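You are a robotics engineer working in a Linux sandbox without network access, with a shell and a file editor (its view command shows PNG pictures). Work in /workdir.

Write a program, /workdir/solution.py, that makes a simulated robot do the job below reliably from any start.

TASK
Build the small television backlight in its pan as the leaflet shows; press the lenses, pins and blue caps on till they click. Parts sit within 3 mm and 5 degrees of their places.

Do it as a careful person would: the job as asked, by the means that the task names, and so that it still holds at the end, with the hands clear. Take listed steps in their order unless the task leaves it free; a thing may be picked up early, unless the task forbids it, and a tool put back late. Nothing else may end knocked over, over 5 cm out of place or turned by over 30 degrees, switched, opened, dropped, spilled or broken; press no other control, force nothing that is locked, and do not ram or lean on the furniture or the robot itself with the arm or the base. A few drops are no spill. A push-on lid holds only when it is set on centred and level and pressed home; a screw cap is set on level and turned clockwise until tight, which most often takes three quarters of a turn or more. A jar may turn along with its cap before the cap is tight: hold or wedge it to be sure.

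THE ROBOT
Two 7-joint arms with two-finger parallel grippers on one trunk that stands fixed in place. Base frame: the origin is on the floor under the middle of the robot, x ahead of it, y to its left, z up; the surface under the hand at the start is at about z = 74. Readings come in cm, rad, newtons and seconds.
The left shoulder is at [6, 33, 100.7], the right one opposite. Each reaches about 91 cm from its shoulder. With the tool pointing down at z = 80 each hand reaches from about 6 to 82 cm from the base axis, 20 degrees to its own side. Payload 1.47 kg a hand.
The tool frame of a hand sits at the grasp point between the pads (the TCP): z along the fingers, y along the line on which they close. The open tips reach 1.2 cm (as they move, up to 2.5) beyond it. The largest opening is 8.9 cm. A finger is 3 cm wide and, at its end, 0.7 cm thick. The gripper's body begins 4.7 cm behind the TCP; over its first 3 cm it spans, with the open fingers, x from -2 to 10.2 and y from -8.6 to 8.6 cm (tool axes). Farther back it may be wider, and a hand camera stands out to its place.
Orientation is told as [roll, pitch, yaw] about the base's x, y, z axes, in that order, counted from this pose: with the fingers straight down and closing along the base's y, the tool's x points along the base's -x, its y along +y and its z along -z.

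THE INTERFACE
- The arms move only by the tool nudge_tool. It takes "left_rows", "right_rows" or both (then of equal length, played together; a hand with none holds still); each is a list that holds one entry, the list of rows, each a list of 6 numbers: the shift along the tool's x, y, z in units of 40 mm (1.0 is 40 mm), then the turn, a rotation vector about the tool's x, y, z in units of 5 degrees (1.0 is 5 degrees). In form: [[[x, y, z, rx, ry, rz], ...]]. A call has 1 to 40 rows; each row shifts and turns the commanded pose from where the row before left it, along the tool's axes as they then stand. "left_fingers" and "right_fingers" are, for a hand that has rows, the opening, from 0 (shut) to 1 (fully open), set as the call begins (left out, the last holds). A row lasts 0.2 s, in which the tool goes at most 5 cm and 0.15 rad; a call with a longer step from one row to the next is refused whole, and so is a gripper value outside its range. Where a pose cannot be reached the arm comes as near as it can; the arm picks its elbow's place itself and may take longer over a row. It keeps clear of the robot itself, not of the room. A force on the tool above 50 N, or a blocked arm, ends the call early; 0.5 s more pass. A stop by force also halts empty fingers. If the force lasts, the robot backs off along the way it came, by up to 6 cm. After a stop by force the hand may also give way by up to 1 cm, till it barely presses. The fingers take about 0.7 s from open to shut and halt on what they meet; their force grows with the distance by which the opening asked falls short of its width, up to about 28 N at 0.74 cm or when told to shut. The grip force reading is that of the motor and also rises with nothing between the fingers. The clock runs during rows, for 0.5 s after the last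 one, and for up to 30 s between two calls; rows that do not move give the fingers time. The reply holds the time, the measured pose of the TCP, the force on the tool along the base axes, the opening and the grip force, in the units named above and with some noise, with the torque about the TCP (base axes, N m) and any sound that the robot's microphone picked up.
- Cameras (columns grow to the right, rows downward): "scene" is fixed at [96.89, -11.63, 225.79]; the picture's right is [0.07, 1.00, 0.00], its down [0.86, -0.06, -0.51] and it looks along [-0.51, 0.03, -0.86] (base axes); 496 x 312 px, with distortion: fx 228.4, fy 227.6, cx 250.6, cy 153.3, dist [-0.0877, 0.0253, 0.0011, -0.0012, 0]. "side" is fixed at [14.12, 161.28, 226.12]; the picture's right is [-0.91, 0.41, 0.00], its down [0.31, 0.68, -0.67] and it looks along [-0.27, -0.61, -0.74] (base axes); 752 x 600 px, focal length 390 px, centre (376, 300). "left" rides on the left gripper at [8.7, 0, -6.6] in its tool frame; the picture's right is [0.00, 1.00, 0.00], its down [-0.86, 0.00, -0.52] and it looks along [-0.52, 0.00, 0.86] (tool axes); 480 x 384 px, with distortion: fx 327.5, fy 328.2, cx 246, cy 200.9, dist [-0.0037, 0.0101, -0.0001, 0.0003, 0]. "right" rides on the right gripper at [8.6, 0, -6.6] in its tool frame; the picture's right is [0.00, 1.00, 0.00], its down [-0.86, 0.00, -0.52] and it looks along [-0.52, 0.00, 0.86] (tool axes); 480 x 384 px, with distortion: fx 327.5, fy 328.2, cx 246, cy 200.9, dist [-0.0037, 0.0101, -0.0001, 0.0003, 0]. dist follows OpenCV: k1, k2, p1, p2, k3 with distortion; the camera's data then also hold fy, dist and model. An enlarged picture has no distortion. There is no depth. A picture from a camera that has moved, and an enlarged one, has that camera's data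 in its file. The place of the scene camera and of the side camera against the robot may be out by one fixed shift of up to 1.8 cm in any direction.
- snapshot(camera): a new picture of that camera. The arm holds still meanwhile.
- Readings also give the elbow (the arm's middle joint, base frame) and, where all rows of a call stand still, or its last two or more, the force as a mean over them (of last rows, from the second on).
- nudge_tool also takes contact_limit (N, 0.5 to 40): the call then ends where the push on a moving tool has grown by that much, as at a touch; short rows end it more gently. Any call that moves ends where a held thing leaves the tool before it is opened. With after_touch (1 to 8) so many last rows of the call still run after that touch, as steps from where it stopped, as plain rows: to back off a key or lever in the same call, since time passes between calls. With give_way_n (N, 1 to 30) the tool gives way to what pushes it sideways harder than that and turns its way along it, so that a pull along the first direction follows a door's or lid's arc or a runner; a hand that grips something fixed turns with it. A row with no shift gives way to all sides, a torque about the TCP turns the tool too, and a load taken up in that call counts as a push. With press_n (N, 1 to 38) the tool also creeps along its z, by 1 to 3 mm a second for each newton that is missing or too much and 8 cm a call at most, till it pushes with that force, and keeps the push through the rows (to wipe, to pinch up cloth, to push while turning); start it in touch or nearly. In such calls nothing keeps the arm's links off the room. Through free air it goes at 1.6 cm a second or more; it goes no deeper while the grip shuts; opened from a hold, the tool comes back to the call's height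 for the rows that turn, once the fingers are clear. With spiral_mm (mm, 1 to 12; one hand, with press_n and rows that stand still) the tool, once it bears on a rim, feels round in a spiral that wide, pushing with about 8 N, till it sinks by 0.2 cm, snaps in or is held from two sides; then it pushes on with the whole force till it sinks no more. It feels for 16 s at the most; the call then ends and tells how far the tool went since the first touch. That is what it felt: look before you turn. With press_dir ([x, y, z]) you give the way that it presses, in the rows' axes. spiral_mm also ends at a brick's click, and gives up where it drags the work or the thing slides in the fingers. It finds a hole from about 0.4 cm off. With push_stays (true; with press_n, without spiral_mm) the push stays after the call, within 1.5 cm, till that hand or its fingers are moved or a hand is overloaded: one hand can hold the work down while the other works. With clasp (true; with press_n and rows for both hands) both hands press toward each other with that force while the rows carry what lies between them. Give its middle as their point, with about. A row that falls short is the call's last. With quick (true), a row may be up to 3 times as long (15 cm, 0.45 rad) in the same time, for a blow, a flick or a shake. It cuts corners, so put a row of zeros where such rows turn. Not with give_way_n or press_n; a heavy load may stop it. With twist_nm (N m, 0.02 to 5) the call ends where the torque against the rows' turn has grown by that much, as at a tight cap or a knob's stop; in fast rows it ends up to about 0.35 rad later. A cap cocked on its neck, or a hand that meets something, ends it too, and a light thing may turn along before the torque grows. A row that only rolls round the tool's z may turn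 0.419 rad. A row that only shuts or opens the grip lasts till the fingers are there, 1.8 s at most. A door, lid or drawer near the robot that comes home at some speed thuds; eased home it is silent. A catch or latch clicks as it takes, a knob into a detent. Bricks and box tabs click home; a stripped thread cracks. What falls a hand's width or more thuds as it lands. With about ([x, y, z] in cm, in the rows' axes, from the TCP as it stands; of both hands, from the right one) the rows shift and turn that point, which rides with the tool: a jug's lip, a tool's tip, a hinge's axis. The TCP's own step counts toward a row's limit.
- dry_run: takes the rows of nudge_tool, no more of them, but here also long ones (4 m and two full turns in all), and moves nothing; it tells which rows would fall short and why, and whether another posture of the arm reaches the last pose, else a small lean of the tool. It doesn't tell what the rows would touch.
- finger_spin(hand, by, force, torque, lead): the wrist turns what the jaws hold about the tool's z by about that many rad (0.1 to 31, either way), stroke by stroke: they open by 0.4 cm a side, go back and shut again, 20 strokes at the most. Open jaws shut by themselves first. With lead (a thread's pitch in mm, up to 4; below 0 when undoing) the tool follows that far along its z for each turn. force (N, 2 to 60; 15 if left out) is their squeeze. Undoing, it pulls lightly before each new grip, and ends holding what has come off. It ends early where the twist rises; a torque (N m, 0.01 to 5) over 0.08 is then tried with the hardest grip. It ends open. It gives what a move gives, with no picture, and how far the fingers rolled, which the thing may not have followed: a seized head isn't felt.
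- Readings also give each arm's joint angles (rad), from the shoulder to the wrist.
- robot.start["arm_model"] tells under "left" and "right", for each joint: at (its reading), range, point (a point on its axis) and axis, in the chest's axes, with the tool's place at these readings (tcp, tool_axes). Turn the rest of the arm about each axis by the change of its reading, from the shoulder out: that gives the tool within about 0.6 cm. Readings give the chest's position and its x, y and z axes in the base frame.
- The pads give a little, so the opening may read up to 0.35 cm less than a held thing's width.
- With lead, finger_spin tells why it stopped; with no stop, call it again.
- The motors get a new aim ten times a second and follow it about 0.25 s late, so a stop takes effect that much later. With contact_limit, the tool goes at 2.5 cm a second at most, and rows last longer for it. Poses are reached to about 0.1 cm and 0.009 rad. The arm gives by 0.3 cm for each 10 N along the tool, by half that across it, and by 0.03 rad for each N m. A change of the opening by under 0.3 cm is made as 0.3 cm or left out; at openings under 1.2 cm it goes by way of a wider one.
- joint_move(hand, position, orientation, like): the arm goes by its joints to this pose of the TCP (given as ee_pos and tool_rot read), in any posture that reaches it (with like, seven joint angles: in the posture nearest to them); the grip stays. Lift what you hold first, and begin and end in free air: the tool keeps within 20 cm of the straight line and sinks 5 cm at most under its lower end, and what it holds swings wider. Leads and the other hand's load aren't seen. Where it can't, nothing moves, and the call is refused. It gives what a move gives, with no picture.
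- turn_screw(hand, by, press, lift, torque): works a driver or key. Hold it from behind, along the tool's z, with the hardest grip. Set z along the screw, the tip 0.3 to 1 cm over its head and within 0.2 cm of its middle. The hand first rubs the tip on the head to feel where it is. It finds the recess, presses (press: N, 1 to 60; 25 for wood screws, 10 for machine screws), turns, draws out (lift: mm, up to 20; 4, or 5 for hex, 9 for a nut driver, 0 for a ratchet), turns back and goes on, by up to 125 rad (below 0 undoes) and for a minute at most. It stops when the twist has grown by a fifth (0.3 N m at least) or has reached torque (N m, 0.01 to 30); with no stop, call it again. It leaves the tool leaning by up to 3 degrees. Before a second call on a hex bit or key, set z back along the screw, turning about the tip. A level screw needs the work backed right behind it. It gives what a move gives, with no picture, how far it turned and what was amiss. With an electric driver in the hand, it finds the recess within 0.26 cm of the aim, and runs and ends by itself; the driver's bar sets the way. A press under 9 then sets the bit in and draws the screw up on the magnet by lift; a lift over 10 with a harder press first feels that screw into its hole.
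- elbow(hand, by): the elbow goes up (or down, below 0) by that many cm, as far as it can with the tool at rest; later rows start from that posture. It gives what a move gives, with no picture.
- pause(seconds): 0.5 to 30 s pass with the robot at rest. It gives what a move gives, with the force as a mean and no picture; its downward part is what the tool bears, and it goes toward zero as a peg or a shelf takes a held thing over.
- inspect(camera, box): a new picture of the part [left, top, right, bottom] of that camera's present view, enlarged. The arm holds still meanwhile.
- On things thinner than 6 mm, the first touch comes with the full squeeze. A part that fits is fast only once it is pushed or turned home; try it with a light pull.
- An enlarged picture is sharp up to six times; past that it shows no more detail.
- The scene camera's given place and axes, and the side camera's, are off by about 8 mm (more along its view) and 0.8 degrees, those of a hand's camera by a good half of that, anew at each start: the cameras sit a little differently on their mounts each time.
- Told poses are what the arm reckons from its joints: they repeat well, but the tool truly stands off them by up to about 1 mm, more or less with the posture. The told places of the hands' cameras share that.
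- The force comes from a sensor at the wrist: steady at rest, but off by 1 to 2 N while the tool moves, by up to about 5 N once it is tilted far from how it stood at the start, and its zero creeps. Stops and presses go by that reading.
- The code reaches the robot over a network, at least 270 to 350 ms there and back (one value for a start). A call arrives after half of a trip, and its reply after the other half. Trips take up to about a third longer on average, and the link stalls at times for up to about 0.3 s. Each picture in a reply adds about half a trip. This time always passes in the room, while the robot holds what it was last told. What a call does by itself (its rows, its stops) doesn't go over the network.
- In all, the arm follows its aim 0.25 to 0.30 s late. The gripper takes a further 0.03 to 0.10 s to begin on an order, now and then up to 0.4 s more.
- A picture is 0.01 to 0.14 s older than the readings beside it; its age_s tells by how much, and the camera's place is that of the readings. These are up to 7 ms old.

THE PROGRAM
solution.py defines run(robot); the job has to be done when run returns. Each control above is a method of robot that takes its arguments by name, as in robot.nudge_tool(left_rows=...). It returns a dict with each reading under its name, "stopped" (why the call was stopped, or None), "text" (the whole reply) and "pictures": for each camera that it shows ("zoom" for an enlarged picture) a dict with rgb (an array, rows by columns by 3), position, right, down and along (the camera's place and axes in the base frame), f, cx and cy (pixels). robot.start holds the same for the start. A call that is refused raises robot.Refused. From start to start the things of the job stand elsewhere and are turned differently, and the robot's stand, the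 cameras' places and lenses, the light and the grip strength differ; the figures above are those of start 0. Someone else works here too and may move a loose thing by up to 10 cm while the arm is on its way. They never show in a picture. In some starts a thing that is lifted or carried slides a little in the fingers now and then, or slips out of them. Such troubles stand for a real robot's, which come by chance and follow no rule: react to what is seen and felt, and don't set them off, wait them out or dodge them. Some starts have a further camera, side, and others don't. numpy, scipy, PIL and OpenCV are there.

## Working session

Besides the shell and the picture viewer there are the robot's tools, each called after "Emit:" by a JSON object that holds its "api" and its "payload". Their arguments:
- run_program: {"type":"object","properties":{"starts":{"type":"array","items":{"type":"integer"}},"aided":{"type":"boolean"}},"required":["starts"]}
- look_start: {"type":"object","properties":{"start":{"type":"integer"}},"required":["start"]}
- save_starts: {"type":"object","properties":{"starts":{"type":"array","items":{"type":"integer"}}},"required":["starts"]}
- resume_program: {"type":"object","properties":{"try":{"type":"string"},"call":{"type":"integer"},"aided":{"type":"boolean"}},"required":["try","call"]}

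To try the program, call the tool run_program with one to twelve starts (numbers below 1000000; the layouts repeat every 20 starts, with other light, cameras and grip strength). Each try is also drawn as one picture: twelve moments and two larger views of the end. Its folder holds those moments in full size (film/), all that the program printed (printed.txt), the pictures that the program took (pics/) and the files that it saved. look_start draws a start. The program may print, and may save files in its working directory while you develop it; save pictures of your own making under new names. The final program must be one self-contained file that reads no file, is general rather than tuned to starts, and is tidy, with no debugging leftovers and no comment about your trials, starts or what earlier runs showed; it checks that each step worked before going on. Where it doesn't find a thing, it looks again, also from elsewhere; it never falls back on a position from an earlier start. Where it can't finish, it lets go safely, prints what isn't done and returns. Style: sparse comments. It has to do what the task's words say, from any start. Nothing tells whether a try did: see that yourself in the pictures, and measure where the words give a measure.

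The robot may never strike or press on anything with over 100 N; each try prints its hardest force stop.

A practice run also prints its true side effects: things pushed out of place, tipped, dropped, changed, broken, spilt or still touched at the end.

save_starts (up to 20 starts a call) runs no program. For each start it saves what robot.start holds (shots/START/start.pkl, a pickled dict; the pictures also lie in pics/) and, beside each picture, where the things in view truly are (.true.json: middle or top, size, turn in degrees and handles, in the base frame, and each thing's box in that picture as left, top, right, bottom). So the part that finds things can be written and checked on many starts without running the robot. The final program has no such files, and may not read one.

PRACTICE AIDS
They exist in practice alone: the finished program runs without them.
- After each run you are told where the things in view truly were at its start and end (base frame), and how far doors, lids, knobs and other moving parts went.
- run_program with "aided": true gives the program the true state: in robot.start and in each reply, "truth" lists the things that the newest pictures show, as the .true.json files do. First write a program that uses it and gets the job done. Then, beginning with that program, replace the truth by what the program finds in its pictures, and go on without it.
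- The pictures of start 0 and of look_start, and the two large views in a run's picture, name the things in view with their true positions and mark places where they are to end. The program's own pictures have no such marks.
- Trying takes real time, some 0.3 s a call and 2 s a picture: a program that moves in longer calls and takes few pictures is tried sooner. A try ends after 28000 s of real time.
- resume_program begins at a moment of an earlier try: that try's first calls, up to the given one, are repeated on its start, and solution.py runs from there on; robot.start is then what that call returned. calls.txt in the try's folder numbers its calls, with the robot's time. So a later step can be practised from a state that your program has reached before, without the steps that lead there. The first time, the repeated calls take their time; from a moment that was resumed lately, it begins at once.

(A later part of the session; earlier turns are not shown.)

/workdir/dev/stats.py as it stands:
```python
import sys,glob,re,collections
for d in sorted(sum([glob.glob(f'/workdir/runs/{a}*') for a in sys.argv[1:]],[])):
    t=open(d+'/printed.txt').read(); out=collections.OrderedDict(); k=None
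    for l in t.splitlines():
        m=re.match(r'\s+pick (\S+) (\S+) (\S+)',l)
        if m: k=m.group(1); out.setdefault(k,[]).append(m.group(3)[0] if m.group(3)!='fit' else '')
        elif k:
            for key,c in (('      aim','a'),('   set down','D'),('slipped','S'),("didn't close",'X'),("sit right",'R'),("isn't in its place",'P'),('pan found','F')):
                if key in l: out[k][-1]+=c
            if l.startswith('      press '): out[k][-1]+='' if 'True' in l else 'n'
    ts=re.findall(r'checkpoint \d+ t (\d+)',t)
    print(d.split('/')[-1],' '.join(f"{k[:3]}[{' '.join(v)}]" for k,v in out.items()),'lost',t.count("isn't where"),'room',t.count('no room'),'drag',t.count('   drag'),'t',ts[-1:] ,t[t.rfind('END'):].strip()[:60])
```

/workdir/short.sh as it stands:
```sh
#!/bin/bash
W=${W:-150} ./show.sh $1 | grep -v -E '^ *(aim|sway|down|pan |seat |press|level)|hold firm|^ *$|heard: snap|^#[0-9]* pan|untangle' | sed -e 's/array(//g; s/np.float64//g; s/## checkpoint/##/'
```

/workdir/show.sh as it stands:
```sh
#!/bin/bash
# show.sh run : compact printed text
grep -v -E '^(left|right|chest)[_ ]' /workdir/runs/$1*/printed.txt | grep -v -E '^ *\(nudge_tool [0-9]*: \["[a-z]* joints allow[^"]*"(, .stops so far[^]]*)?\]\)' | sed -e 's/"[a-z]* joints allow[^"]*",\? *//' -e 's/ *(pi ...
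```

Emit:
{"api": "run_program", "payload": {"starts": [63,65,67,69,71,73,76,78,82,83,89,96], "aided": true}}

```text
start 63: the program ran to its end; ended at 1526 s after 575 calls; force stops 0; side effects: none; picture: runs/027_start63/film.png
truly, at the start (base frame, cm): small backlight pan middle [71.7, -7.8, 76.3], turned -90.0 degrees; short light strip middle [53.6, -8.9, 75.6], turned -109.0 degrees; short light strip middle [57.8, -36.1, 74.2], turned -6.0 degrees; short light strip middle [60.2, -29.3, 74.2], turned -127.0 degrees; small white reflector middle [69.8, 17.1, 74.9], turned -98.0 degrees; small diffuser middle [80.7, -38.1, 76.1], turned -74.0 degrees; black panel frame middle [56.0, -38.0, 74.6], turned 98.0 degrees; round lens middle [53.6, 29.5, 75.8], turned -90.0 degrees; round lens middle [53.6, 25.5, 75.8], turned -90.0 degrees; round lens middle [53.6, 21.5, 75.8], turned -90.0 degrees; round lens middle [58.6, 29.5, 75.8], turned -90.0 degrees; round lens middle [58.6, 25.5, 75.8], turned -90.0 degrees; round lens middle [58.6, 21.5, 75.8], turned -90.0 degrees; support pin middle [48.6, 36.6, 73.5], turned 146.0 degrees; support pin middle [50.1, 13.8, 74.8], turned 131.0 degrees; blue push cap middle [64.7, 30.8, 74.6], turned 180.0 degrees
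truly, at the end (base frame, cm): small backlight pan middle [71.8, -8.0, 76.3], turned -89.0 degrees; short light strip middle [71.7, -1.6, 74.9], turned 90.0 degrees; short light strip middle [71.8, -8.0, 74.9], turned -89.0 degrees; small white reflector middle [69.8, 17.0, 74.9], turned -98.0 degrees; small diffuser middle [80.7, -38.1, 76.1], turned -74.0 degrees; black panel frame middle [57.1, -44.5, 74.4], turned -180.0 degrees; round lens middle [69.0, -1.6, 75.3], turned -126.0 degrees; round lens middle [74.4, -1.6, 75.3], turned -84.0 degrees; round lens middle [74.5, -8.0, 75.3], turned -133.0 degrees; round lens middle [68.8, 13.2, 74.5], turned -165.0 degrees; round lens middle [69.1, -8.0, 75.3], turned -118.0 degrees; support pin middle [50.1, 13.8, 74.8], turned 126.0 degrees; blue push cap middle [57.7, -17.4, 74.6], turned -2.0 degrees; strip rest middle [55.5, -5.1, 74.8], turned -84.0 degrees; white tray middle [64.6, 62.5, 75.2], turned -90.0 degrees; peg board middle [56.1, 19.5, 74.8], turned -90.0 degrees
truly, parts that move: white spares box inner wall turns from 90 (shut) to 0 (open) degrees: 0 at the start, 0 to 0 on the way, 0 at the end; white spares box wall top turns from 90 (shut) to 0 (open) degrees: -0 at the start, -0 to -0 on the way, -0 at the end; white spares box right front ear turns from 90 (shut) to 0 (open) degrees: -0 at the start, -0 to -0 on the way, -0 at the end; white spares box front wall turns from 90 (shut) to 0 (open) degrees: -0 at the start, -0 to -0 on the way, -0 at the end; white spares box right side turns from 90 (shut) to 0 (open) degrees: 0 at the start, 0 to 0 on the way, 0 at the end
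                                                                                                                                                                                                                                                                                                                                                                                                                                                                                                                                                                                                                                                                                                                                                                                                                                                                                                                                                                                                                                                                                                                                                                                                                                                                                                                                                                                                                                                                                                                                                                                                                                                                                                                                                                                                                                                                                                                                                                                                                                                                                                                                                                                                                                                                                                                                                                                                                                                                                                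                     END {'lens': 1, 'reflector': 1, 'pin': 2, 'diffuser': 1, 'frame': 1, 'cap': 4}

start 65: the program ran to its end; ended at 1192 s after 526 calls; force stops 0; side effects: none; picture: runs/027_start65/film.png
truly, at the start (base frame, cm): small backlight pan middle [71.8, -12.1, 76.3], turned -98.0 degrees; short light strip middle [57.1, -34.1, 74.2], turned -9.0 degrees; short light strip middle [47.5, -32.5, 74.2], turned 179.0 degrees; short light strip middle [70.4, 13.5, 75.4], turned -79.0 degrees; small white reflector middle [73.5, 17.4, 74.9], turned -85.0 degrees; small diffuser middle [74.5, -42.9, 76.1], turned -86.0 degrees; black panel frame middle [55.8, -38.3, 74.4], turned -92.0 degrees; round lens middle [53.6, 24.5, 75.8], turned -90.0 degrees; round lens middle [53.6, 20.5, 75.8], turned -90.0 degrees; round lens middle [53.6, 16.5, 75.8], turned -90.0 degrees; round lens middle [58.6, 24.5, 75.8], turned -90.0 degrees; round lens middle [58.6, 20.5, 75.8], turned -90.0 degrees; round lens middle [58.6, 16.5, 75.8], turned -90.0 degrees; support pin middle [50.0, 2.7, 74.5], turned 83.0 degrees; support pin middle [48.0, 25.0, 74.5], turned -129.0 degrees; blue push cap middle [63.8, 18.0, 74.6], turned 173.0 degrees
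truly, at the end (base frame, cm): small backlight pan middle [73.0, -3.1, 76.3], turned -84.0 degrees; short light strip middle [73.6, -9.5, 74.9], turned -84.0 degrees; short light strip middle [73.1, -2.1, 74.9], turned -84.0 degrees; short light strip middle [77.3, -3.1, 76.1], turned -139.0 degrees; small white reflector middle [73.4, 18.1, 74.9], turned -83.0 degrees; small diffuser middle [82.1, -33.4, 75.4], turned -71.0 degrees; black panel frame middle [55.8, -38.3, 74.4], turned -92.0 degrees; round lens middle [78.6, -5.3, 77.1], turned 167.0 degrees; round lens middle [75.6, -1.0, 75.8], turned -43.0 degrees; round lens middle [71.0, -9.7, 75.3], turned -60.0 degrees; round lens middle [70.4, -2.2, 75.3], turned -110.0 degrees; round lens middle [76.3, -9.2, 75.3], turned 59.0 degrees; round lens middle [67.8, -0.4, 74.8], turned 34.0 degrees; blue push cap middle [63.8, 18.0, 74.6], turned 173.0 degrees; strip rest middle [54.3, -11.0, 74.8], turned -90.0 degrees; peg board middle [56.1, 14.5, 74.8], turned -90.0 degrees
truly, parts that move: white spares box inner wall turns from 90 (shut) to 0 (open) degrees: 0 at the start, 0 to 0 on the way, 0 at the end; white spares box right front ear turns from 90 (shut) to 0 (open) degrees: -0 at the start, -0 to -0 on the way, -0 at the end; white spares box wall top turns from 90 (shut) to 0 (open) degrees: -0 at the start, -0 to -0 on the way, -0 at the end; white spares box front wall turns from 90 (shut) to 0 (open) degrees: -0 at the start, -0 to -0 on the way, -0 at the end; white spares box right side turns from 90 (shut) to 0 (open) degrees: 0 at the start, 0 to 0 on the way, 0 at the end
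                                                                                                                                                                                                                                                                                                                                                                                                                                                                                                                                                                                                                                                                                                                                                                                                                                                                                                                                                                                                                                                                                                                                                                                                                                                                                                                                                                                                                                                                                                                                                                                                                                                                                                                                                                                                                                                                                                                                                                                                                                                                                                                                                                                                                                                                                                                                                                                                                                                                                                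                     END {'lens': 1, 'reflector': 1, 'pin': 2, 'diffuser': 1, 'frame': 1, 'cap': 4}

start 67: the program ran to its end; ended at 1464 s after 740 calls; force stops 0; side effects: none; picture: runs/027_start67/film.png
truly, at the start (base frame, cm): small backlight pan middle [68.7, -27.8, 76.3], turned -89.0 degrees; short light strip middle [70.4, -10.3, 74.2], turned -63.0 degrees; short light strip middle [52.3, -39.1, 75.0], turned 3.0 degrees; short light strip middle [54.3, -55.2, 74.2], turned 10.0 degrees; small white reflector middle [88.1, 5.5, 74.9], turned -179.0 degrees; small diffuser middle [74.3, -57.7, 76.1], turned -97.0 degrees; black panel frame middle [55.5, -53.2, 74.4], turned -86.0 degrees; round lens middle [53.6, 9.5, 75.8], turned -90.0 degrees; round lens middle [53.6, 5.5, 75.8], turned -90.0 degrees; round lens middle [53.6, 1.5, 75.8], turned -90.0 degrees; round lens middle [58.6, 9.5, 75.8], turned -90.0 degrees; round lens middle [58.6, 5.5, 75.8], turned -90.0 degrees; round lens middle [58.6, 1.5, 75.8], turned -90.0 degrees; support pin middle [46.8, -14.4, 74.5], turned 65.0 degrees; support pin middle [70.3, 2.4, 74.5], turned 157.0 degrees; blue push cap middle [50.1, -8.2, 74.6], turned 134.0 degrees
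truly, at the end (base frame, cm): small backlight pan middle [67.5, -27.7, 76.3], turned -88.0 degrees; short light strip middle [67.8, -34.1, 74.9], turned -88.0 degrees; short light strip middle [67.6, -27.7, 74.9], turned 92.0 degrees; short light strip middle [67.3, -21.4, 74.9], turned 92.0 degrees; small white reflector middle [67.5, -27.7, 75.7], turned 92.0 degrees; small diffuser middle [67.5, -27.7, 76.9], turned -88.0 degrees; black panel frame middle [67.5, -27.7, 77.4], turned 92.0 degrees; round lens middle [70.0, -21.3, 75.3], turned -100.0 degrees; round lens middle [64.9, -27.8, 75.3], turned -95.0 degrees; round lens middle [65.1, -34.2, 75.3], turned -153.0 degrees; round lens middle [70.3, -27.6, 75.3], turned -75.0 degrees; round lens middle [70.5, -34.0, 75.3], turned 18.0 degrees; round lens middle [64.6, -21.5, 75.3], turned -81.0 degrees; support pin middle [67.4, -24.5, 75.6], turned -27.0 degrees; support pin middle [67.6, -30.9, 75.6], turned -158.0 degrees; blue push cap middle [61.3, -38.6, 78.5], turned 98.0 degrees
                                                                                                                                                                                                                                                                                                                                                                                                                                                                                                                                                                                                                                                                                                                                                                                                                                                                                                                                                                                                                                                                                                                                                                                                                                                                                                                                                                                       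                                                                                                                                                                                                                                                                                                                                                                                                                                                                                                                                                                                                                                                                                                                                                                                                                                                                                                                                                                                                                                                                                                                                                                                                      END {}

start 69: the program ran to its end; ended at 743 s after 372 calls; force stops 0; side effects: none; picture: runs/027_start69/film.png
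truly, at the start (base frame, cm): small backlight pan middle [69.6, -13.2, 76.3], turned -92.0 degrees; short light strip middle [50.0, 2.5, 74.8], turned -108.0 degrees; short light strip middle [56.7, -40.8, 74.2], turned 111.0 degrees; short light strip middle [55.6, -37.2, 74.2], turned 136.0 degrees; small white reflector middle [75.8, 13.8, 74.9], turned -101.0 degrees; small diffuser middle [74.7, -40.1, 76.1], turned -95.0 degrees; black panel frame middle [56.4, -43.2, 74.5], turned -95.0 degrees; round lens middle [53.6, 24.5, 75.8], turned -90.0 degrees; round lens middle [53.6, 20.5, 75.8], turned -90.0 degrees; round lens middle [53.6, 16.5, 75.8], turned -90.0 degrees; round lens middle [58.6, 24.5, 75.8], turned -90.0 degrees; round lens middle [58.6, 20.5, 75.8], turned -90.0 degrees; round lens middle [58.6, 16.5, 75.8], turned -90.0 degrees; support pin middle [66.7, -0.2, 74.5], turned -88.0 degrees; support pin middle [56.4, 10.4, 75.3], turned -88.0 degrees; blue push cap middle [81.2, -3.8, 74.6], turned 101.0 degrees
truly, at the end (base frame, cm): small backlight pan middle [69.6, -13.2, 76.3], turned -91.0 degrees; short light strip middle [69.7, -6.8, 74.9], turned -91.0 degrees; short light strip middle [69.6, -13.2, 74.9], turned 89.0 degrees; short light strip middle [68.5, -16.3, 75.1], turned -60.0 degrees; small white reflector middle [75.8, 13.8, 74.9], turned -101.0 degrees; small diffuser middle [74.7, -40.1, 76.1], turned -95.0 degrees; black panel frame middle [64.3, -19.0, 77.0], turned -117.0 degrees; blue push cap middle [81.2, -3.8, 74.6], turned 101.0 degrees; blue push cap middle [85.5, -6.2, 74.6], turned 168.0 degrees; silver tuner middle [56.6, -63.1, 74.8], turned -90.0 degrees; white tray middle [64.6, 57.5, 75.2],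 turned -90.0 degrees; black loudspeaker middle [65.6, -62.5, 74.9], turned -92.0 degrees; orange lens pack middle [74.6, -62.5, 75.0], turned -95.0 degrees; white spares box inner wall middle [67.1, -73.7, 74.1], turned to 0.0 degrees (shut 90.0, open 0.0); white spares box right front ear middle [56.0, -79.1, 74.1], turned to -0.0 degrees (shut 90.0, open 0.0); white spares box wall top middle [67.1, -76.4, 74.1], turned to -0.0 degrees (shut 90.0, open 0.0)
truly, parts that move: white spares box inner wall turns from 90 (shut) to 0 (open) degrees: 0 at the start, 0 to 0 on the way, 0 at the end; white spares box wall top turns from 90 (shut) to 0 (open) degrees: -0 at the start, -0 to -0 on the way, -0 at the end; white spares box right front ear turns from 90 (shut) to 0 (open) degrees: -0 at the start, -0 to -0 on the way, -0 at the end; white spares box front wall turns from 90 (shut) to 0 (open) degrees: -0 at the start, -0 to -0 on the way, -0 at the end; white spares box left front ear turns from 90 (shut) to 0 (open) degrees: -0 at the start, -0 to -0 on the way, -0 at the end
                                                                                                                                                                                                                                                                                                                                                                                                                                                                                                                                                                                                                                                                                                                                                                                                                                                                                                                                                                                                                                                                                                                                                                                                                                                                                                                                              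                                                                                                                                                                                                                                                                                                                                                                                                                                                                                                                                                                                                                                                                                                                                                                                                                                                                                                                                                                                                                                                                                                                                                           END {'strip': 1, 'lens': 6, 'reflector': 1, 'pin': 2, 'diffuser': 1, 'frame': 1, 'cap': 4}

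start 71: the program ran to its end; ended at 1076 s after 377 calls; force stops 0; side effects: none; picture: runs/027_start71/film.png
truly, at the start (base frame, cm): small backlight pan middle [66.1, -11.5, 76.3], turned -91.0 degrees; short light strip middle [58.6, 4.1, 74.8], turned -75.0 degrees; short light strip middle [73.7, 8.4, 75.2], turned 48.0 degrees; short light strip middle [58.6, 5.5, 74.8], turned -77.0 degrees; small white reflector middle [71.2, 17.0, 74.9], turned -2.0 degrees; small diffuser middle [70.2, -40.1, 76.1], turned -96.0 degrees; black panel frame middle [50.0, -41.7, 74.4], turned -96.0 degrees; round lens middle [48.6, 24.5, 75.8], turned -90.0 degrees; round lens middle [48.6, 20.5, 75.8], turned -90.0 degrees; round lens middle [48.6, 16.5, 75.8], turned -90.0 degrees; round lens middle [53.6, 24.5, 75.8], turned -90.0 degrees; round lens middle [53.6, 20.5, 75.8], turned -90.0 degrees; round lens middle [53.6, 16.5, 75.8], turned -90.0 degrees; support pin middle [41.2, 5.1, 74.5], turned 134.0 degrees; support pin middle [81.3, -4.4, 74.5], turned -63.0 degrees; blue push cap middle [42.8, 10.6, 74.6], turned 11.0 degrees
truly, at the end (base frame, cm): small backlight pan middle [65.9, -11.6, 76.3], turned -91.0 degrees; short light strip middle [65.8, -17.9, 74.9], turned -91.0 degrees; short light strip middle [65.9, -5.2, 74.9], turned 89.0 degrees; short light strip middle [65.9, -11.6, 74.9], turned -91.0 degrees; small white reflector middle [71.2, 17.0, 74.9], turned -2.0 degrees; small diffuser middle [70.2, -40.1, 76.1], turned -96.0 degrees; black panel frame middle [50.0, -41.7, 74.4], turned -96.0 degrees; round lens middle [68.6, -5.2, 75.3], turned -66.0 degrees; round lens middle [65.0, -2.8, 74.8], turned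 -65.0 degrees; round lens middle [63.2, -5.2, 75.3], turned -110.0 degrees; round lens middle [68.6, -11.6, 75.3], turned -74.0 degrees; round lens middle [63.2, -11.6, 75.3], turned -109.0 degrees; support pin middle [41.2, 5.1, 74.5], turned 134.0 degrees; blue push cap middle [42.8, 10.6, 74.6], turned 11.0 degrees; blue push cap middle [43.7, 12.0, 74.6], turned -32.0 degrees; blue push cap middle [52.4, -24.7, 74.6], turned -118.0 degrees
truly, parts that move: white spares box inner wall turns from 90 (shut) to 0 (open) degrees: 0 at the start, 0 to 0 on the way, 0 at the end; white spares box wall top turns from 90 (shut) to 0 (open) degrees: -0 at the start, -0 to -0 on the way, -0 at the end; white spares box left front ear turns from 90 (shut) to 0 (open) degrees: -0 at the start, -0 to -0 on the way, -0 at the end; white spares box front wall turns from 90 (shut) to 0 (open) degrees: -0 at the start, -0 to -0 on the way, -0 at the end; white spares box right front ear turns from 90 (shut) to 0 (open) degrees: -0 at the start, -0 to -0 on the way, -0 at the end
                                                                                                                                                                                                                                                                                                                                                                                                                                                                                                                                                                                                                                                                                                                                                                                                                                                                                                                                                                                                                                                                                                                                                                                                                                                                                                                                                              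                                                                                                                                                                                                                                                                                                                                                                                                                                                                                                                                                                                                                                                                                                                                                                                                                                                                                                                                                                                                                                                                                                                                                       END {'lens': 1, 'reflector': 1, 'pin': 2, 'diffuser': 1, 'frame': 1, 'cap': 4}

start 73: the program ran to its end; ended at 1079 s after 372 calls; force stops 0; side effects: none; picture: runs/027_start73/film.png
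truly, at the start (base frame, cm): small backlight pan middle [74.8, -17.7, 76.3], turned -93.0 degrees; short light strip middle [52.2, 12.9, 74.2], turned -179.0 degrees; short light strip middle [59.8, -19.1, 75.0], turned 176.0 degrees; short light strip middle [63.9, -40.0, 75.1], turned -132.0 degrees; small white reflector middle [78.8, 17.4, 74.9], turned -91.0 degrees; small diffuser middle [80.2, -45.4, 76.1], turned -94.0 degrees; black panel frame middle [61.9, -50.5, 74.4], turned 90.0 degrees; round lens middle [58.6, 19.5, 75.8], turned -90.0 degrees; round lens middle [58.6, 15.5, 75.8], turned -90.0 degrees; round lens middle [58.6, 11.5, 75.8], turned -90.0 degrees; round lens middle [63.6, 19.5, 75.8], turned -90.0 degrees; round lens middle [63.6, 15.5, 75.8], turned -90.0 degrees; round lens middle [63.6, 11.5, 75.8], turned -90.0 degrees; support pin middle [72.3, 22.2, 74.5], turned 33.0 degrees; support pin middle [69.3, 15.4, 74.5], turned 110.0 degrees; blue push cap middle [63.4, -27.3, 74.6], turned -155.0 degrees
truly, at the end (base frame, cm): small backlight pan middle [74.3, -17.8, 76.3], turned -92.0 degrees; short light strip middle [74.5, -11.4, 74.9], turned 88.0 degrees; short light strip middle [74.3, -17.8, 74.9], turned 88.0 degrees; short light strip middle [74.1, -24.2, 74.9], turned -92.0 degrees; small white reflector middle [78.8, 17.4, 74.9], turned -91.0 degrees; small diffuser middle [80.2, -45.4, 76.1], turned -94.0 degrees; black panel frame middle [61.9, -50.5, 74.4], turned 90.0 degrees; round lens middle [77.0, -17.9, 75.3], turned -74.0 degrees; round lens middle [77.2, -11.5, 75.3], turned -91.0 degrees; round lens middle [71.4, -24.1, 75.3], turned -96.0 degrees; round lens middle [74.3, -16.0, 74.9], turned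 -2.0 degrees; round lens middle [71.6, -17.7, 75.3], turned -100.0 degrees; round lens middle [71.8, -11.3, 75.3], turned -90.0 degrees; support pin middle [72.3, 22.2, 74.5], turned 33.0 degrees; support pin middle [69.3, 15.4, 74.5], turned 110.0 degrees; blue push cap middle [63.4, -27.3, 74.6], turned -155.0 degrees
                                                                                                                                                                                                                                                                                                                                                                                                                                                                                                                                                                                                                                                                                                                                                                                                                                                                                                                                                                                                                                                                                                                                                                                                                                                                                                                                                                                                                                                                                                                                                                                                                                                                                                                                                                                                                                                                                                                                                                                                                                                                                                                                                             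                                                                                                                                                                                                                                                                                                                                                        END {'lens': 1, 'reflector': 1, 'pin': 2, 'diffuser': 1, 'frame': 1, 'cap': 4}

start 76: the program ran to its end; ended at 380 s after 176 calls; force stops 0; side effects: none; picture: runs/027_start76/film.png
truly, at the start (base frame, cm): small backlight pan middle [69.2, -16.4, 76.3], turned -87.0 degrees; short light strip middle [64.2, 7.2, 74.2], turned -1.0 degrees; short light strip middle [72.5, 6.7, 74.6], turned -97.0 degrees; short light strip middle [48.8, -25.4, 74.2], turned 22.0 degrees; small white reflector middle [72.6, 10.5, 74.9], turned -90.0 degrees; small diffuser middle [75.4, -45.2, 76.1], turned -100.0 degrees; black panel frame middle [56.6, -43.5, 74.4], turned -90.0 degrees; round lens middle [53.6, 19.5, 75.8], turned -90.0 degrees; round lens middle [53.6, 15.5, 75.8], turned -90.0 degrees; round lens middle [53.6, 11.5, 75.8], turned -90.0 degrees; round lens middle [58.6, 19.5, 75.8], turned -90.0 degrees; round lens middle [58.6, 15.5, 75.8], turned -90.0 degrees; round lens middle [58.6, 11.5, 75.8], turned -90.0 degrees; support pin middle [48.0, 5.4, 74.5], turned -15.0 degrees; support pin middle [46.6, -6.9, 74.5], turned -162.0 degrees; blue push cap middle [81.9, 4.6, 74.6], turned 92.0 degrees
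truly, at the end (base frame, cm): small backlight pan middle [69.1, -16.4, 76.3], turned -87.0 degrees; short light strip middle [69.1, -16.4, 74.9], turned -87.0 degrees; short light strip middle [68.2, -8.8, 74.7], turned 93.0 degrees; short light strip middle [69.4, -22.7, 74.9], turned 93.0 degrees; small white reflector middle [72.6, 10.6, 74.9], turned -90.0 degrees; small diffuser middle [75.4, -45.2, 76.1], turned -100.0 degrees; black panel frame middle [56.6, -43.5, 74.4], turned -90.0 degrees; round lens middle [58.6, 19.5, 75.8], turned -90.0 degrees; round lens middle [58.6, 15.5, 75.8], turned -90.0 degrees; round lens middle [58.6, 11.5, 75.8], turned -90.0 degrees; blue push cap middle [81.9, 4.6, 74.6], turned 92.0 degrees; blue push cap middle [81.3, -4.8, 74.6], turned -67.0 degrees; blue push cap middle [83.0, -12.3, 74.6], turned 102.0 degrees; blue push cap middle [82.0, 0.8, 74.6], turned -32.0 degrees; strip rest middle [54.3, -16.0, 74.8], turned -90.0 degrees; peg board middle [56.1, 9.5, 74.8], turned -90.0 degrees
truly, parts that move: white spares box left front ear turns from 90 (shut) to 0 (open) degrees: -0 at the start, -0 to -0 on the way, -0 at the end
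                                                                                                                                                                                                                                                                                                                                                                                                                                                                                                                                                                                                                                                                                                                                                                                                                                                                                                                                                                                                                                                                                                                                                                                                                                                                                                                                                                                                                                                                                                                                                                                                                                                                                                                                                                                                                                                                                                                                                                                                                                                                                                                                                                                                                                                                                                                                                                                                                                                                                                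         END {'strip': 1, 'lens': 6, 'reflector': 1, 'pin': 2, 'diffuser': 1, 'frame': 1, 'cap': 4}

start 78: the program ran to its end; ended at 1685 s after 783 calls; force stops 0; side effects: none; picture: runs/027_start78/film.png
truly, at the start (base frame, cm): small backlight pan middle [69.7, -11.9, 76.3], turned -91.0 degrees; short light strip middle [47.9, -21.8, 74.2], turned 79.0 degrees; short light strip middle [54.9, -20.0, 75.5], turned -172.0 degrees; short light strip middle [46.4, -1.7, 74.2], turned 170.0 degrees; small white reflector middle [75.0, 9.1, 74.9], turned -2.0 degrees; small diffuser middle [75.1, -42.5, 76.1], turned -96.0 degrees; black panel frame middle [57.1, -43.3, 74.4], turned 108.0 degrees; round lens middle [53.6, 24.5, 75.8], turned -90.0 degrees; round lens middle [53.6, 20.5, 75.8], turned -90.0 degrees; round lens middle [53.6, 16.5, 75.8], turned -90.0 degrees; round lens middle [58.6, 24.5, 75.8], turned -90.0 degrees; round lens middle [58.6, 20.5, 75.8], turned -90.0 degrees; round lens middle [58.6, 16.5, 75.8], turned -90.0 degrees; support pin middle [54.2, 4.2, 75.3], turned 24.0 degrees; support pin middle [47.7, 30.7, 74.5], turned 113.0 degrees; blue push cap middle [47.8, 7.6, 74.6], turned -28.0 degrees
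truly, at the end (base frame, cm): small backlight pan middle [69.1, -11.8, 76.3], turned -91.0 degrees; short light strip middle [69.2, -5.5, 74.9], turned 88.0 degrees; short light strip middle [69.1, -11.8, 74.9], turned 88.0 degrees; small white reflector middle [69.0, -11.9, 75.7], turned -91.0 degrees; small diffuser middle [69.1, -11.8, 76.9], turned 89.0 degrees; black panel frame middle [69.1, -11.8, 77.4], turned -91.0 degrees; blue push cap middle [62.2, -22.3, 78.5], turned -51.0 degrees; blue push cap middle [75.4, -22.6, 78.5], turned -75.0 degrees; blue push cap middle [62.7, -1.1, 78.5], turned -74.0 degrees; silver tuner middle [56.6, -63.1, 74.8], turned -90.0 degrees; white tray middle [64.6, 57.5, 75.2], turned -90.0 degrees; black loudspeaker middle [65.6, -62.5, 74.9], turned -92.0 degrees; orange lens pack middle [74.6, -62.5, 75.0], turned -95.0 degrees; white spares box inner wall middle [67.1, -73.7, 74.1], turned to 0.0 degrees (shut 90.0, open 0.0); white spares box right front ear middle [56.0, -79.1, 74.1], turned to -0.0 degrees (shut 90.0, open 0.0); white spares box wall top middle [67.1, -76.4, 74.1], turned to -0.0 degrees (shut 90.0, open 0.0)
truly, parts that move: white spares box inner wall turns from 90 (shut) to 0 (open) degrees: 0 at the start, 0 to 0 on the way, 0 at the end; white spares box right front ear turns from 90 (shut) to 0 (open) degrees: -0 at the start, -0 to -0 on the way, -0 at the end; white spares box wall top turns from 90 (shut) to 0 (open) degrees: -0 at the start, -0 to -0 on the way, -0 at the end; white spares box front wall turns from 90 (shut) to 0 (open) degrees: -0 at the start, -0 to -0 on the way, -0 at the end; white spares box left front ear turns from 90 (shut) to 0 (open) degrees: -0 at the start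, -0 to -0 on the way, -0 at the end
                                                                                                                                                                                                                                                                                                                                                                                                                                                                                                                                                                                                                                                                                                                                                                                                                                                                                                                                                                                                                                                                                                                                                                                                                                                                                                                                                                                                                                                                                                                                                                                                                                                                                                                                                                                                                                                                                                                                                                                                                                                                                                                                                                                                                                                                                                                                                                                                                                                           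                                                                                                                                  END {}

start 82: the program ran to its end; ended at 1112 s after 408 calls; force stops 0; side effects: none; picture: runs/027_start82/film.png
truly, at the start (base frame, cm): small backlight pan middle [70.1, -6.0, 76.3], turned -90.0 degrees; short light strip middle [54.2, -15.1, 75.0], turned 32.0 degrees; short light strip middle [80.0, -9.1, 74.2], turned -176.0 degrees; small white reflector middle [76.6, 32.4, 74.9], turned 87.0 degrees; small diffuser middle [77.9, -37.3, 76.1], turned -83.0 degrees; black panel frame middle [56.5, -36.4, 74.4], turned -93.0 degrees; round lens middle [53.6, 29.5, 75.8], turned -90.0 degrees; round lens middle [53.6, 25.5, 75.8], turned -90.0 degrees; round lens middle [53.6, 21.5, 75.8], turned -90.0 degrees; round lens middle [58.6, 29.5, 75.8], turned -90.0 degrees; round lens middle [58.6, 25.5, 75.8], turned -90.0 degrees; round lens middle [58.6, 21.5, 75.8], turned -90.0 degrees; support pin middle [47.0, 1.2, 74.5], turned 104.0 degrees; blue push cap middle [78.4, 10.2, 74.6], turned -131.0 degrees; blue push cap middle [48.6, 18.2, 74.6], turned 135.0 degrees; blue push cap middle [71.8, 14.1, 74.6], turned -72.0 degrees
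truly, at the end (base frame, cm): small backlight pan middle [70.8, -5.8, 76.3], turned -93.0 degrees; short light strip middle [71.2, 0.5, 74.9], turned 87.0 degrees; short light strip middle [70.8, -5.8, 74.9], turned 87.0 degrees; short light strip middle [70.5, -12.2, 74.9], turned 87.0 degrees; small white reflector middle [76.6, 32.4, 74.9], turned 87.0 degrees; small diffuser middle [77.9, -37.3, 76.1], turned -83.0 degrees; black panel frame middle [56.5, -36.4, 74.4], turned -93.0 degrees; round lens middle [73.9, 0.4, 75.3], turned -112.0 degrees; round lens middle [73.5, -6.0, 75.3], turned -88.0 degrees; round lens middle [67.8, -12.1, 75.3], turned -106.0 degrees; round lens middle [66.8, 2.9, 74.8], turned -118.0 degrees; round lens middle [68.5, 0.7, 75.3], turned -121.0 degrees; round lens middle [68.1, -5.7, 75.3], turned -120.0 degrees; support pin middle [78.5, 0.1, 74.5], turned 164.0 degrees; blue push cap middle [78.4, 10.2, 74.6], turned -131.0 degrees; blue push cap middle [71.8, 14.1, 74.6], turned -72.0 degrees
truly, parts that move: white spares box inner wall turns from 90 (shut) to 0 (open) degrees: 0 at the start, 0 to 0 on the way, 0 at the end; white spares box front wall turns from 90 (shut) to 0 (open) degrees: -0 at the start, -0 to -0 on the way, -0 at the end; white spares box wall top turns from 90 (shut) to 0 (open) degrees: -0 at the start, -0 to -0 on the way, -0 at the end; white spares box right front ear turns from 90 (shut) to 0 (open) degrees: -0 at the start, -0 to -0 on the way, -0 at the end; white spares box right side turns from 90 (shut) to 0 (open) degrees: 0 at the start, 0 to 0 on the way, 0 at the end
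                                                                                                                                                                                                                                                                                                                                                                                                                                                                                                                                                                                                                                                                                                                                                                                                                                                                                                                                                                                                                                                                                                                                                                                                                                                                                                                                                                                                                                                                                                                                                                                                                                                                                                                                                                                                                                                                                                                                                                                                                                                                                                                                                                                                                                                                                                                                                                                                                                                                                                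                     END {'lens': 1, 'reflector': 1, 'pin': 2, 'diffuser': 1, 'frame': 1, 'cap': 4}

start 83: the program ran to its end; ended at 1638 s after 596 calls; force stops 0; side effects: none; picture: runs/027_start83/film.png
truly, at the start (base frame, cm): small backlight pan middle [71.7, -7.8, 76.3], turned -90.0 degrees; short light strip middle [53.6, -8.9, 75.6], turned -109.0 degrees; short light strip middle [57.8, -36.1, 74.2], turned -6.0 degrees; short light strip middle [60.2, -29.3, 74.2], turned -127.0 degrees; small white reflector middle [69.8, 17.1, 74.9], turned -98.0 degrees; small diffuser middle [80.7, -38.1, 76.1], turned -74.0 degrees; black panel frame middle [56.0, -38.0, 74.6], turned 98.0 degrees; round lens middle [53.6, 29.5, 75.8], turned -90.0 degrees; round lens middle [53.6, 25.5, 75.8], turned -90.0 degrees; round lens middle [53.6, 21.5, 75.8], turned -90.0 degrees; round lens middle [58.6, 29.5, 75.8], turned -90.0 degrees; round lens middle [58.6, 25.5, 75.8], turned -90.0 degrees; round lens middle [58.6, 21.5, 75.8], turned -90.0 degrees; support pin middle [48.6, 36.6, 73.5], turned 146.0 degrees; support pin middle [50.1, 13.8, 74.8], turned 131.0 degrees; blue push cap middle [64.7, 30.8, 74.6], turned 180.0 degrees
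truly, at the end (base frame, cm): small backlight pan middle [71.5, -7.9, 76.3], turned -89.0 degrees; short light strip middle [46.1, 1.8, 74.2], turned -175.0 degrees; short light strip middle [71.7, -14.3, 74.9], turned -89.0 degrees; short light strip middle [71.6, -7.9, 74.9], turned -89.0 degrees; small white reflector middle [69.8, 17.1, 74.9], turned -98.0 degrees; small diffuser middle [80.7, -38.1, 76.1], turned -74.0 degrees; black panel frame middle [54.0, -53.6, 74.4], turned 105.0 degrees; round lens middle [48.3, 5.0, 74.4], turned 177.0 degrees; round lens middle [74.3, -7.8, 75.3], turned -113.0 degrees; round lens middle [69.0, -14.3, 75.3], turned -106.0 degrees; round lens middle [45.9, 4.5, 74.6], turned 145.0 degrees; round lens middle [46.4, -0.9, 74.6], turned 173.0 degrees; round lens middle [68.9, -8.0, 75.3], turned -108.0 degrees; blue push cap middle [82.8, -7.1, 74.6], turned 177.0 degrees; strip rest middle [55.5, -5.1, 74.8], turned -84.0 degrees; peg board middle [56.1, 19.5, 74.8], turned -90.0 degrees
truly, parts that move: white spares box inner wall turns from 90 (shut) to 0 (open) degrees: 0 at the start, 0 to 0 on the way, 0 at the end; white spares box wall top turns from 90 (shut) to 0 (open) degrees: -0 at the start, -0 to -0 on the way, -0 at the end; white spares box right front ear turns from 90 (shut) to 0 (open) degrees: -0 at the start, -0 to -0 on the way, -0 at the end; white spares box front wall turns from 90 (shut) to 0 (open) degrees: -0 at the start, -0 to -0 on the way, -0 at the end; white spares box left front ear turns from 90 (shut) to 0 (open) degrees: -0 at the start, -0 to -0 on the way, -0 at the end
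                                                                                                                                                                                                                                                                                                                                                                                                                                                                                                                                                                                                                                                                                                                                                                                                                                                                                                                                                                                                                                                                                                                                                                                                                                                                                                                                                                                                                                                                                                                                                                                                                                                                                                                                                                                                                                                                                                                                                                                                                                                                                                                                                                                                                                                                                                                                                                                                                                                                                                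                     END {'lens': 1, 'reflector': 1, 'pin': 2, 'diffuser': 1, 'frame': 1, 'cap': 4}

start 89: the program ran to its end; ended at 1487 s after 592 calls; force stops 0; side effects: none; picture: runs/027_start89/film.png
truly, at the start (base frame, cm): small backlight pan middle [69.6, -13.2, 76.3], turned -92.0 degrees; short light strip middle [50.0, 2.5, 74.8], turned -108.0 degrees; short light strip middle [56.7, -40.8, 74.2], turned 111.0 degrees; short light strip middle [55.6, -37.2, 74.2], turned 136.0 degrees; small white reflector middle [75.8, 13.8, 74.9], turned -101.0 degrees; small diffuser middle [74.7, -40.1, 76.1], turned -95.0 degrees; black panel frame middle [56.4, -43.2, 74.5], turned -95.0 degrees; round lens middle [53.6, 24.5, 75.8], turned -90.0 degrees; round lens middle [53.6, 20.5, 75.8], turned -90.0 degrees; round lens middle [53.6, 16.5, 75.8], turned -90.0 degrees; round lens middle [58.6, 24.5, 75.8], turned -90.0 degrees; round lens middle [58.6, 20.5, 75.8], turned -90.0 degrees; round lens middle [58.6, 16.5, 75.8], turned -90.0 degrees; support pin middle [66.7, -0.2, 74.5], turned -88.0 degrees; support pin middle [56.4, 10.4, 75.3], turned -88.0 degrees; blue push cap middle [81.2, -3.8, 74.6], turned 101.0 degrees
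truly, at the end (base frame, cm): small backlight pan middle [69.4, -13.1, 76.3], turned -92.0 degrees; short light strip middle [69.6, -6.7, 74.9], turned -92.0 degrees; short light strip middle [69.4, -13.2, 74.9], turned 88.0 degrees; short light strip middle [69.3, -19.5, 74.9], turned -92.0 degrees; small white reflector middle [75.8, 13.8, 74.9], turned -101.0 degrees; small diffuser middle [74.7, -40.1, 76.1], turned -95.0 degrees; black panel frame middle [60.4, -35.5, 76.1], turned -114.0 degrees; round lens middle [66.6, -19.4, 75.3], turned -106.0 degrees; round lens middle [66.7, -13.1, 75.3], turned -107.0 degrees; round lens middle [64.1, -22.1, 75.0], turned -85.0 degrees; support pin middle [66.7, -0.2, 74.5], turned -88.0 degrees; support pin middle [56.4, 10.4, 75.3], turned -87.0 degrees; blue push cap middle [47.3, 15.7, 74.6], turned -69.0 degrees; plate rest middle [74.7, -40.1, 75.0], turned -95.0 degrees; white tray middle [64.6, 57.5, 75.2], turned -90.0 degrees; strip rest middle [54.3, -11.0, 74.8], turned -90.0 degrees
truly, parts that move: white spares box inner wall turns from 90 (shut) to 0 (open) degrees: 0 at the start, 0 to 0 on the way, 0 at the end; white spares box right front ear turns from 90 (shut) to 0 (open) degrees: -0 at the start, -0 to -0 on the way, -0 at the end; white spares box front wall turns from 90 (shut) to 0 (open) degrees: -0 at the start, -0 to -0 on the way, -0 at the end; white spares box wall top turns from 90 (shut) to 0 (open) degrees: -0 at the start, -0 to -0 on the way, -0 at the end; white spares box right side turns from 90 (shut) to 0 (open) degrees: 0 at the start, 0 to 0 on the way, 0 at the end; white spares box left side turns from 90 (shut) to 0 (open) degrees: 0 at the start, 0 to 0 on the way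, 0 at the end; white spares box left front ear turns from 90 (shut) to 0 (open) degrees: -0 at the start, -0 to -0 on the way, -0 at the end
                                                                                                                                                                                                                                                                                                                                                                                                                                                                                                                                                                                                                                                                                                                                                                                                                                                                                                                                                                                                                                                                                                                                                                                                                                                                                                                                                                                                                                                                                                                                                                                                                                                                                                                                                                                                                                                                                                                                                                                                                                                                                                                                                                                                                                                                                                                                                  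                                                                                                                                                                   END {'lens': 1, 'reflector': 1, 'pin': 2, 'diffuser': 1, 'frame': 1, 'cap': 4}

start 96: the program ran to its end; ended at 1524 s after 729 calls; force stops 0; side effects: none; picture: runs/027_start96/film.png
truly, at the start (base frame, cm): small backlight pan middle [69.2, -16.4, 76.3], turned -87.0 degrees; short light strip middle [64.2, 7.2, 74.2], turned -1.0 degrees; short light strip middle [72.5, 6.7, 74.6], turned -97.0 degrees; short light strip middle [48.8, -25.4, 74.2], turned 22.0 degrees; small white reflector middle [72.6, 10.5, 74.9], turned -90.0 degrees; small diffuser middle [75.4, -45.2, 76.1], turned -100.0 degrees; black panel frame middle [56.6, -43.5, 74.4], turned -90.0 degrees; round lens middle [53.6, 19.5, 75.8], turned -90.0 degrees; round lens middle [53.6, 15.5, 75.8], turned -90.0 degrees; round lens middle [53.6, 11.5, 75.8], turned -90.0 degrees; round lens middle [58.6, 19.5, 75.8], turned -90.0 degrees; round lens middle [58.6, 15.5, 75.8], turned -90.0 degrees; round lens middle [58.6, 11.5, 75.8], turned -90.0 degrees; support pin middle [48.0, 5.4, 74.5], turned -15.0 degrees; support pin middle [46.6, -6.9, 74.5], turned -162.0 degrees; blue push cap middle [81.9, 4.6, 74.6], turned 92.0 degrees
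truly, at the end (base frame, cm): small backlight pan middle [73.2, -30.4, 76.3], turned -42.0 degrees; short light strip middle [73.2, -30.4, 74.9], turned -42.0 degrees; short light strip middle [68.5, -26.1, 74.9], turned -42.0 degrees; small white reflector middle [73.2, -30.4, 75.7], turned -43.0 degrees; small diffuser middle [73.3, -30.4, 76.9], turned -42.0 degrees; black panel frame middle [73.3, -30.4, 77.4], turned 138.0 degrees; blue push cap middle [61.0, -28.2, 78.5], turned -49.0 degrees; blue push cap middle [69.8, -18.4, 78.5], turned 22.0 degrees; peg board middle [59.9, -17.8, 76.2], turned -111.0 degrees; strip rest middle [54.3, -16.0, 74.8], turned -90.0 degrees; white tray middle [64.6, 52.5, 75.2], turned -90.0 degrees; plate rest middle [78.8, -50.4, 75.0], turned -113.0 degrees; leaflet middle [98.3, -13.4, 87.3], turned -93.0 degrees
truly, parts that move: white spares box inner wall turns from 90 (shut) to 0 (open) degrees: 0 at the start, 0 to 0 on the way, 0 at the end; white spares box right side turns from 90 (shut) to 0 (open) degrees: 0 at the start, 0 to 0 on the way, 0 at the end
                                                                                                                                                                                                                                                                                                                                                                                                                                                                                                                                                                                                                                                                                                                                                                                                                                                                                                                                                                                                                                                                                                                                                                                                                                                                                                                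                                                                                                                                                                                                                                                                                                                                                                                                                                                                                                                                                                                                                                                                                                                                                                                                                                                                                                                                                                                                                                                                                                                                                                                                                                                                     END {'cap': 1}
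```

```bash
cd /workdir; python3 dev/stats.py 027 | cut -c1-250; ./short.sh 027_start96 | grep -v -E "^#[0-9]+ *$" | tail -48
```

```text
027_start63 str[X a X X X X S D a tD a] fra[D] len[a a S a S a sX a] lost 14 room 2 drag 1 t ['1461'] END {'lens': 1, 'reflector': 1, 'pin': 2, 'diffuser': 1, 'fr
027_start65 str[a S a a] len[S a S S S a a a a sX tD Fannann S sX sX] lost 2 room 5 drag 1 t ['1169'] END {'lens': 1, 'reflector': 1, 'pin': 2, 'diffuser': 1, 'fr
027_start67 str[S a S a a] len[a a S a a a sD tDS sD tD tD tD a] ref[a] pin[tD tD tDS tD a a] dif[a] fra[a] cap[a a tDS a a] lost 1 room 0 drag 0 t ['1462'] END {}
027_start69 str[a a S] lost 3 room 6 drag 1 t ['597'] END {'strip': 1, 'lens': 6, 'reflector': 1, 'pin': 2, 'diffu
027_start71 str[a D a a] len[a a a S a a sX sX] lost 8 room 0 drag 0 t ['1002'] END {'lens': 1, 'reflector': 1, 'pin': 2, 'diffuser': 1, 'fr
027_start73 str[S a a a] len[a a a S a a] lost 10 room 0 drag 0 t ['1020'] END {'lens': 1, 'reflector': 1, 'pin': 2, 'diffuser': 1, 'fr
027_start76 str[D S a a] lost 0 room 13 drag 1 t ['371'] END {'strip': 1, 'lens': 6, 'reflector': 1, 'pin': 2, 'diffu
027_start78 str[D a a a] len[a a S a a S a tD tD a] ref[a] pin[sD tD a sD tD a] dif[S D a] fra[a] cap[S a tD a a a] lost 1 room 1 drag 0 t ['1682'] END {}
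027_start82 str[a a a] len[a S annann a a a sX] lost 4 room 7 drag 5 t ['1070'] END {'lens': 1, 'reflector': 1, 'pin': 2, 'diffuser': 1, 'fr
027_start83 str[X S sD tD a tD a sD tD a] fra[D] len[a a a annann S S a sD] lost 5 room 5 drag 4 t ['1548'] END {'lens': 1, 'reflector': 1, 'pin': 2, 'diffuser': 1, 'fr
027_start89 str[a a S tD S S a] len[S a annan a a a tDS] lost 12 room 3 drag 2 t ['1439'] END {'lens': 1, 'reflector': 1, 'pin': 2, 'diffuser': 1, 'fr
027_start96 str[a a a] len[annD a a a annann a a] ref[a] pin[tDS tD tD a a] dif[aa] fra[aFa] cap[a S tX a a S] lost 6 room 3 drag 0 t ['1512'] END {'cap': 1}
#157 round .45 170 .26 [53.62 7.5 75.18] [53.72 7.48 76.09]
 TRUE ([62.2, -6.7, 78.5], 0, -93.0)
cap: it isn't where it was seen
#158 #159 #160 search cap [([53.7, 7.2, 76.2]), (.61))]
 TRUE? ([62.2, -6.7, 78.5], 0, -93.0) ([62.2, -6.7, 78.5], 0, -93.0)
## 654 t 1338 done 17
#161 #162 round .53 130 .16 [53.59 7.24 75.01] [53.46 7.25 76.17]
 TRUE ([62.2, -6.7, 78.5], 0, -93.0)
cap: there is no room for the fingers
## 659 t 1352 done 17
#164 round .08 3 .02 [53.68 7.37 75.3 ] [53.78 7.23 76.08]
 TRUE ([62.2, -6.7, 78.5], 0, -93.0)
cap: it isn't where it was seen
#165 #166 #167 search cap [([53.7, 7.3, 75.3]), (.56))]
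 TRUE? ([62.2, -6.7, 78.5], 0, -93.0) ([62.2, -6.7, 78.5], 0, -93.0)
## 673 t 1386 done 17
#168 #169 round .45 136 .34 [53.94 7.37 75.18] [53.78 7.5 76.1 ]
 TRUE ([62.2, -6.7, 78.5], 0, -93.0)
cap: it isn't where it was seen
#170 #171 #172 search cap [([53.7, 15.3, 75. ]), (.56))]
 TRUE? ([62.2, -6.7, 78.5], 0, -93.0) ([62.2, -6.7, 78.5], 0, -93.0)
## 685 t 1418 done 17
#173 #174 round .48 137 .38 [53.92 15.43 75.17] [53.81 15.57 76.07]
 TRUE ([62.2, -6.7, 78.5], 0, -93.0)
cap: there is no room for the fingers
## 690 t 1433 done 17
#176 round .71 6 .47 [53.6 15.36 75.11] [53.58 15.33 75.99]
 TRUE ([62.2, -6.7, 78.5], 0, -93.0)
#177 round .59 6 .41 [53.59 15.38 75.14] [53.59 15.34 75.98]
 TRUE ([62.2, -6.7, 78.5], 0, -93.0)
 pick cap right fit 2.1 [53.7 15.3 77.8] [ 4. 25. -.]
 short .12 True width 1.20 [-.1 .1 .3]
 (nudge_tool 709: ['stopped in row 13 (right hand): the held thing left the tool; the commanded pose is now the measured one'])
cap: it slipped out of the fingers
#179 #180 #181 search cap [([ 69.6, -18.5, 77.5]), (.57))]
 TRUE? ([61.0, -28.2, 78.5], 0, -49.0) ([61.0, -28.2, 78.5], 0, -49.0)
## 715 t 1491 done 17
#182 #183 round .42 89 .41 [ 69.94 -18.2 77.49] [ 69.96 -18.21 77.53]
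 TRUE ([69.8, -18.4, 78.5], 0, 22.0)
cap: it isn't where it was seen
#184 #185 #186 search cap [([ 61.4, -20.3, 75.3]), (.47))]
 TRUE? ([61.0, -28.2, 78.5], 0, -49.0) ([69.8, -18.4, 78.5], 0, 22.0)
## 725 t 1512 done 17
#187 #188 round .53 51 .37 [ 61.67 -20.49 75.13] [ 61.59 -20.55 74.64]
 TRUE ([61.0, -28.2, 78.5], 0, -49.0)
cap: there is no room for the fingers
dev abort
 END {'cap': 1}
```

```bash
cd /workdir && ./short.sh 027_start96 | grep -v -E "^#[0-9]+ *$" | grep -n "" | sed -n '/pick frame/,/#157/p' | cut -d: -f2- | head -50; ./short.sh 027_start96 | head -2; grep -c "" runs/027_start96/printed.txt
```

```text
 pick frame right fit .5 [ 63.3 -48. 76.7] [-90. -. .]
 short .00 False width 1.60 [-.6 -.4 -.2]
#115 #116 pan found .75 [-.08 .09 .38] 93.25
#118 seated .90 pan 1.00 [[.06, -.11, .27], [.08, -.11, .33], [.06, -.13, .25], [.08, -.13, .31]]
## 507 t 1034 done 14
#119 #120 round .75 1 .74 [82.04 .68 74.5 ] [82.04 .68 74.54]
 pick cap left fit 3.1 [81.6 .9 77.2] [-27. 39. .]
 short -.07 False width 1.28 [ . .4 -.5]
## 530 t 1075 done 15
#124 #125 round .75 179 .74 [81.89 4.4 74.44] [81.9 4.39 74.52]
 pick cap left fit 3.1 [81.7 4.5 77.1] [-27. 32. .]
 short .06 False width 1.28 [-.2 .2 -.2]
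 DEV DROP at [67.69 -2.69 79.21]
cap: it slipped out of the fingers
#127 #128 #129 search cap [([69.8, 7.8, 74.9]), (.61))]
## 551 t 1110 done 15
#130 #131 round .76 89 .75 [70.31 7.94 74.55] [70.34 7.94 74.62]
#132 round .66 91 .66 [70.31 7.96 74.57] [70.33 7.98 74.61]
 pick cap left turn 13.0 [69.5 7.5 76.7] [-152. -. .]
 short -.01 False width .00 [-.4 .3 -.2]
cap: the fingers didn't close on it
## 567 t 1150 done 15
#133 #134 round .78 1 .77 [ 83.07 -12.29 74.73] [ 83.07 -12.29 74.67]
 pick cap right fit 2.4 [ 82.9 -12.3 77.3] [13. 32. -.]
 short .02 False width 1.28 [-.2 -.8 -.1]
## 589 t 1192 done 16
#138 #139 round .81 2 .76 [81.42 -4.77 74.77] [81.42 -4.78 74.6 ]
 pick cap right fit 2.6 [81.3 -4.8 77.4] [24. 32. .]
 short .00 False width 1.28 [-.3 -.5 -.5]
## 611 t 1228 done 17
#143 #144 round .0 178 .0 [69.53 6.99 74.81] [69.53 6.98 74.62]
 TRUE ([75.4, -5.7, 78.5], 0, -22.0)
cap: it isn't where it was seen
#145 #146 #147 search cap [([53.8, 11.9, 76. ]), (.64))]
 TRUE? ([62.2, -6.7, 78.5], 0, -93.0) ([75.4, -5.7, 78.5], 0, -22.0)
## 622 t 1249 done 17
#148 #149 round .5 125 .34 [53.58 11.03 75.29] [53.58 10.84 75.49]
 TRUE ([62.2, -6.7, 78.5], 0, -93.0)
#150 round .43 126 .32 [53.59 11.09 75.24] [53.56 11.29 75.52]
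 TRUE ([62.2, -6.7, 78.5], 0, -93.0)
cap: it isn't where it was seen
#151 #152 #153 search cap [([53.7, 7.3, 75. ]), (.58))]
 TRUE? ([62.2, -6.7, 78.5], 0, -93.0) ([62.2, -6.7, 78.5], 0, -93.0)
## 636 t 1286 done 17
#154 #155 round .49 173 .34 [53.61 7.51 75.37] [53.63 7.54 76.12]
 TRUE ([62.2, -6.7, 78.5], 0, -93.0)
#156 round .48 171 .27 [53.62 7.49 75.21] [53.63 7.56 76.16]
 TRUE ([62.2, -6.7, 78.5], 0, -93.0)
#157 round .45 170 .26 [53.62 7.5 75.18] [53.72 7.48 76.09]
#1 #2 #3 #4 #5 #6 #7 #8 #9 #10 [('strip', [49.0, -25.5, 74.1]), ('strip', [64.3, 7.0, 74.1]), ('strip', [72.6, 6.4, 74.8]), ('pin', [47.8, 5.7, 75.1])
## 24 t 46 done 0
567
```

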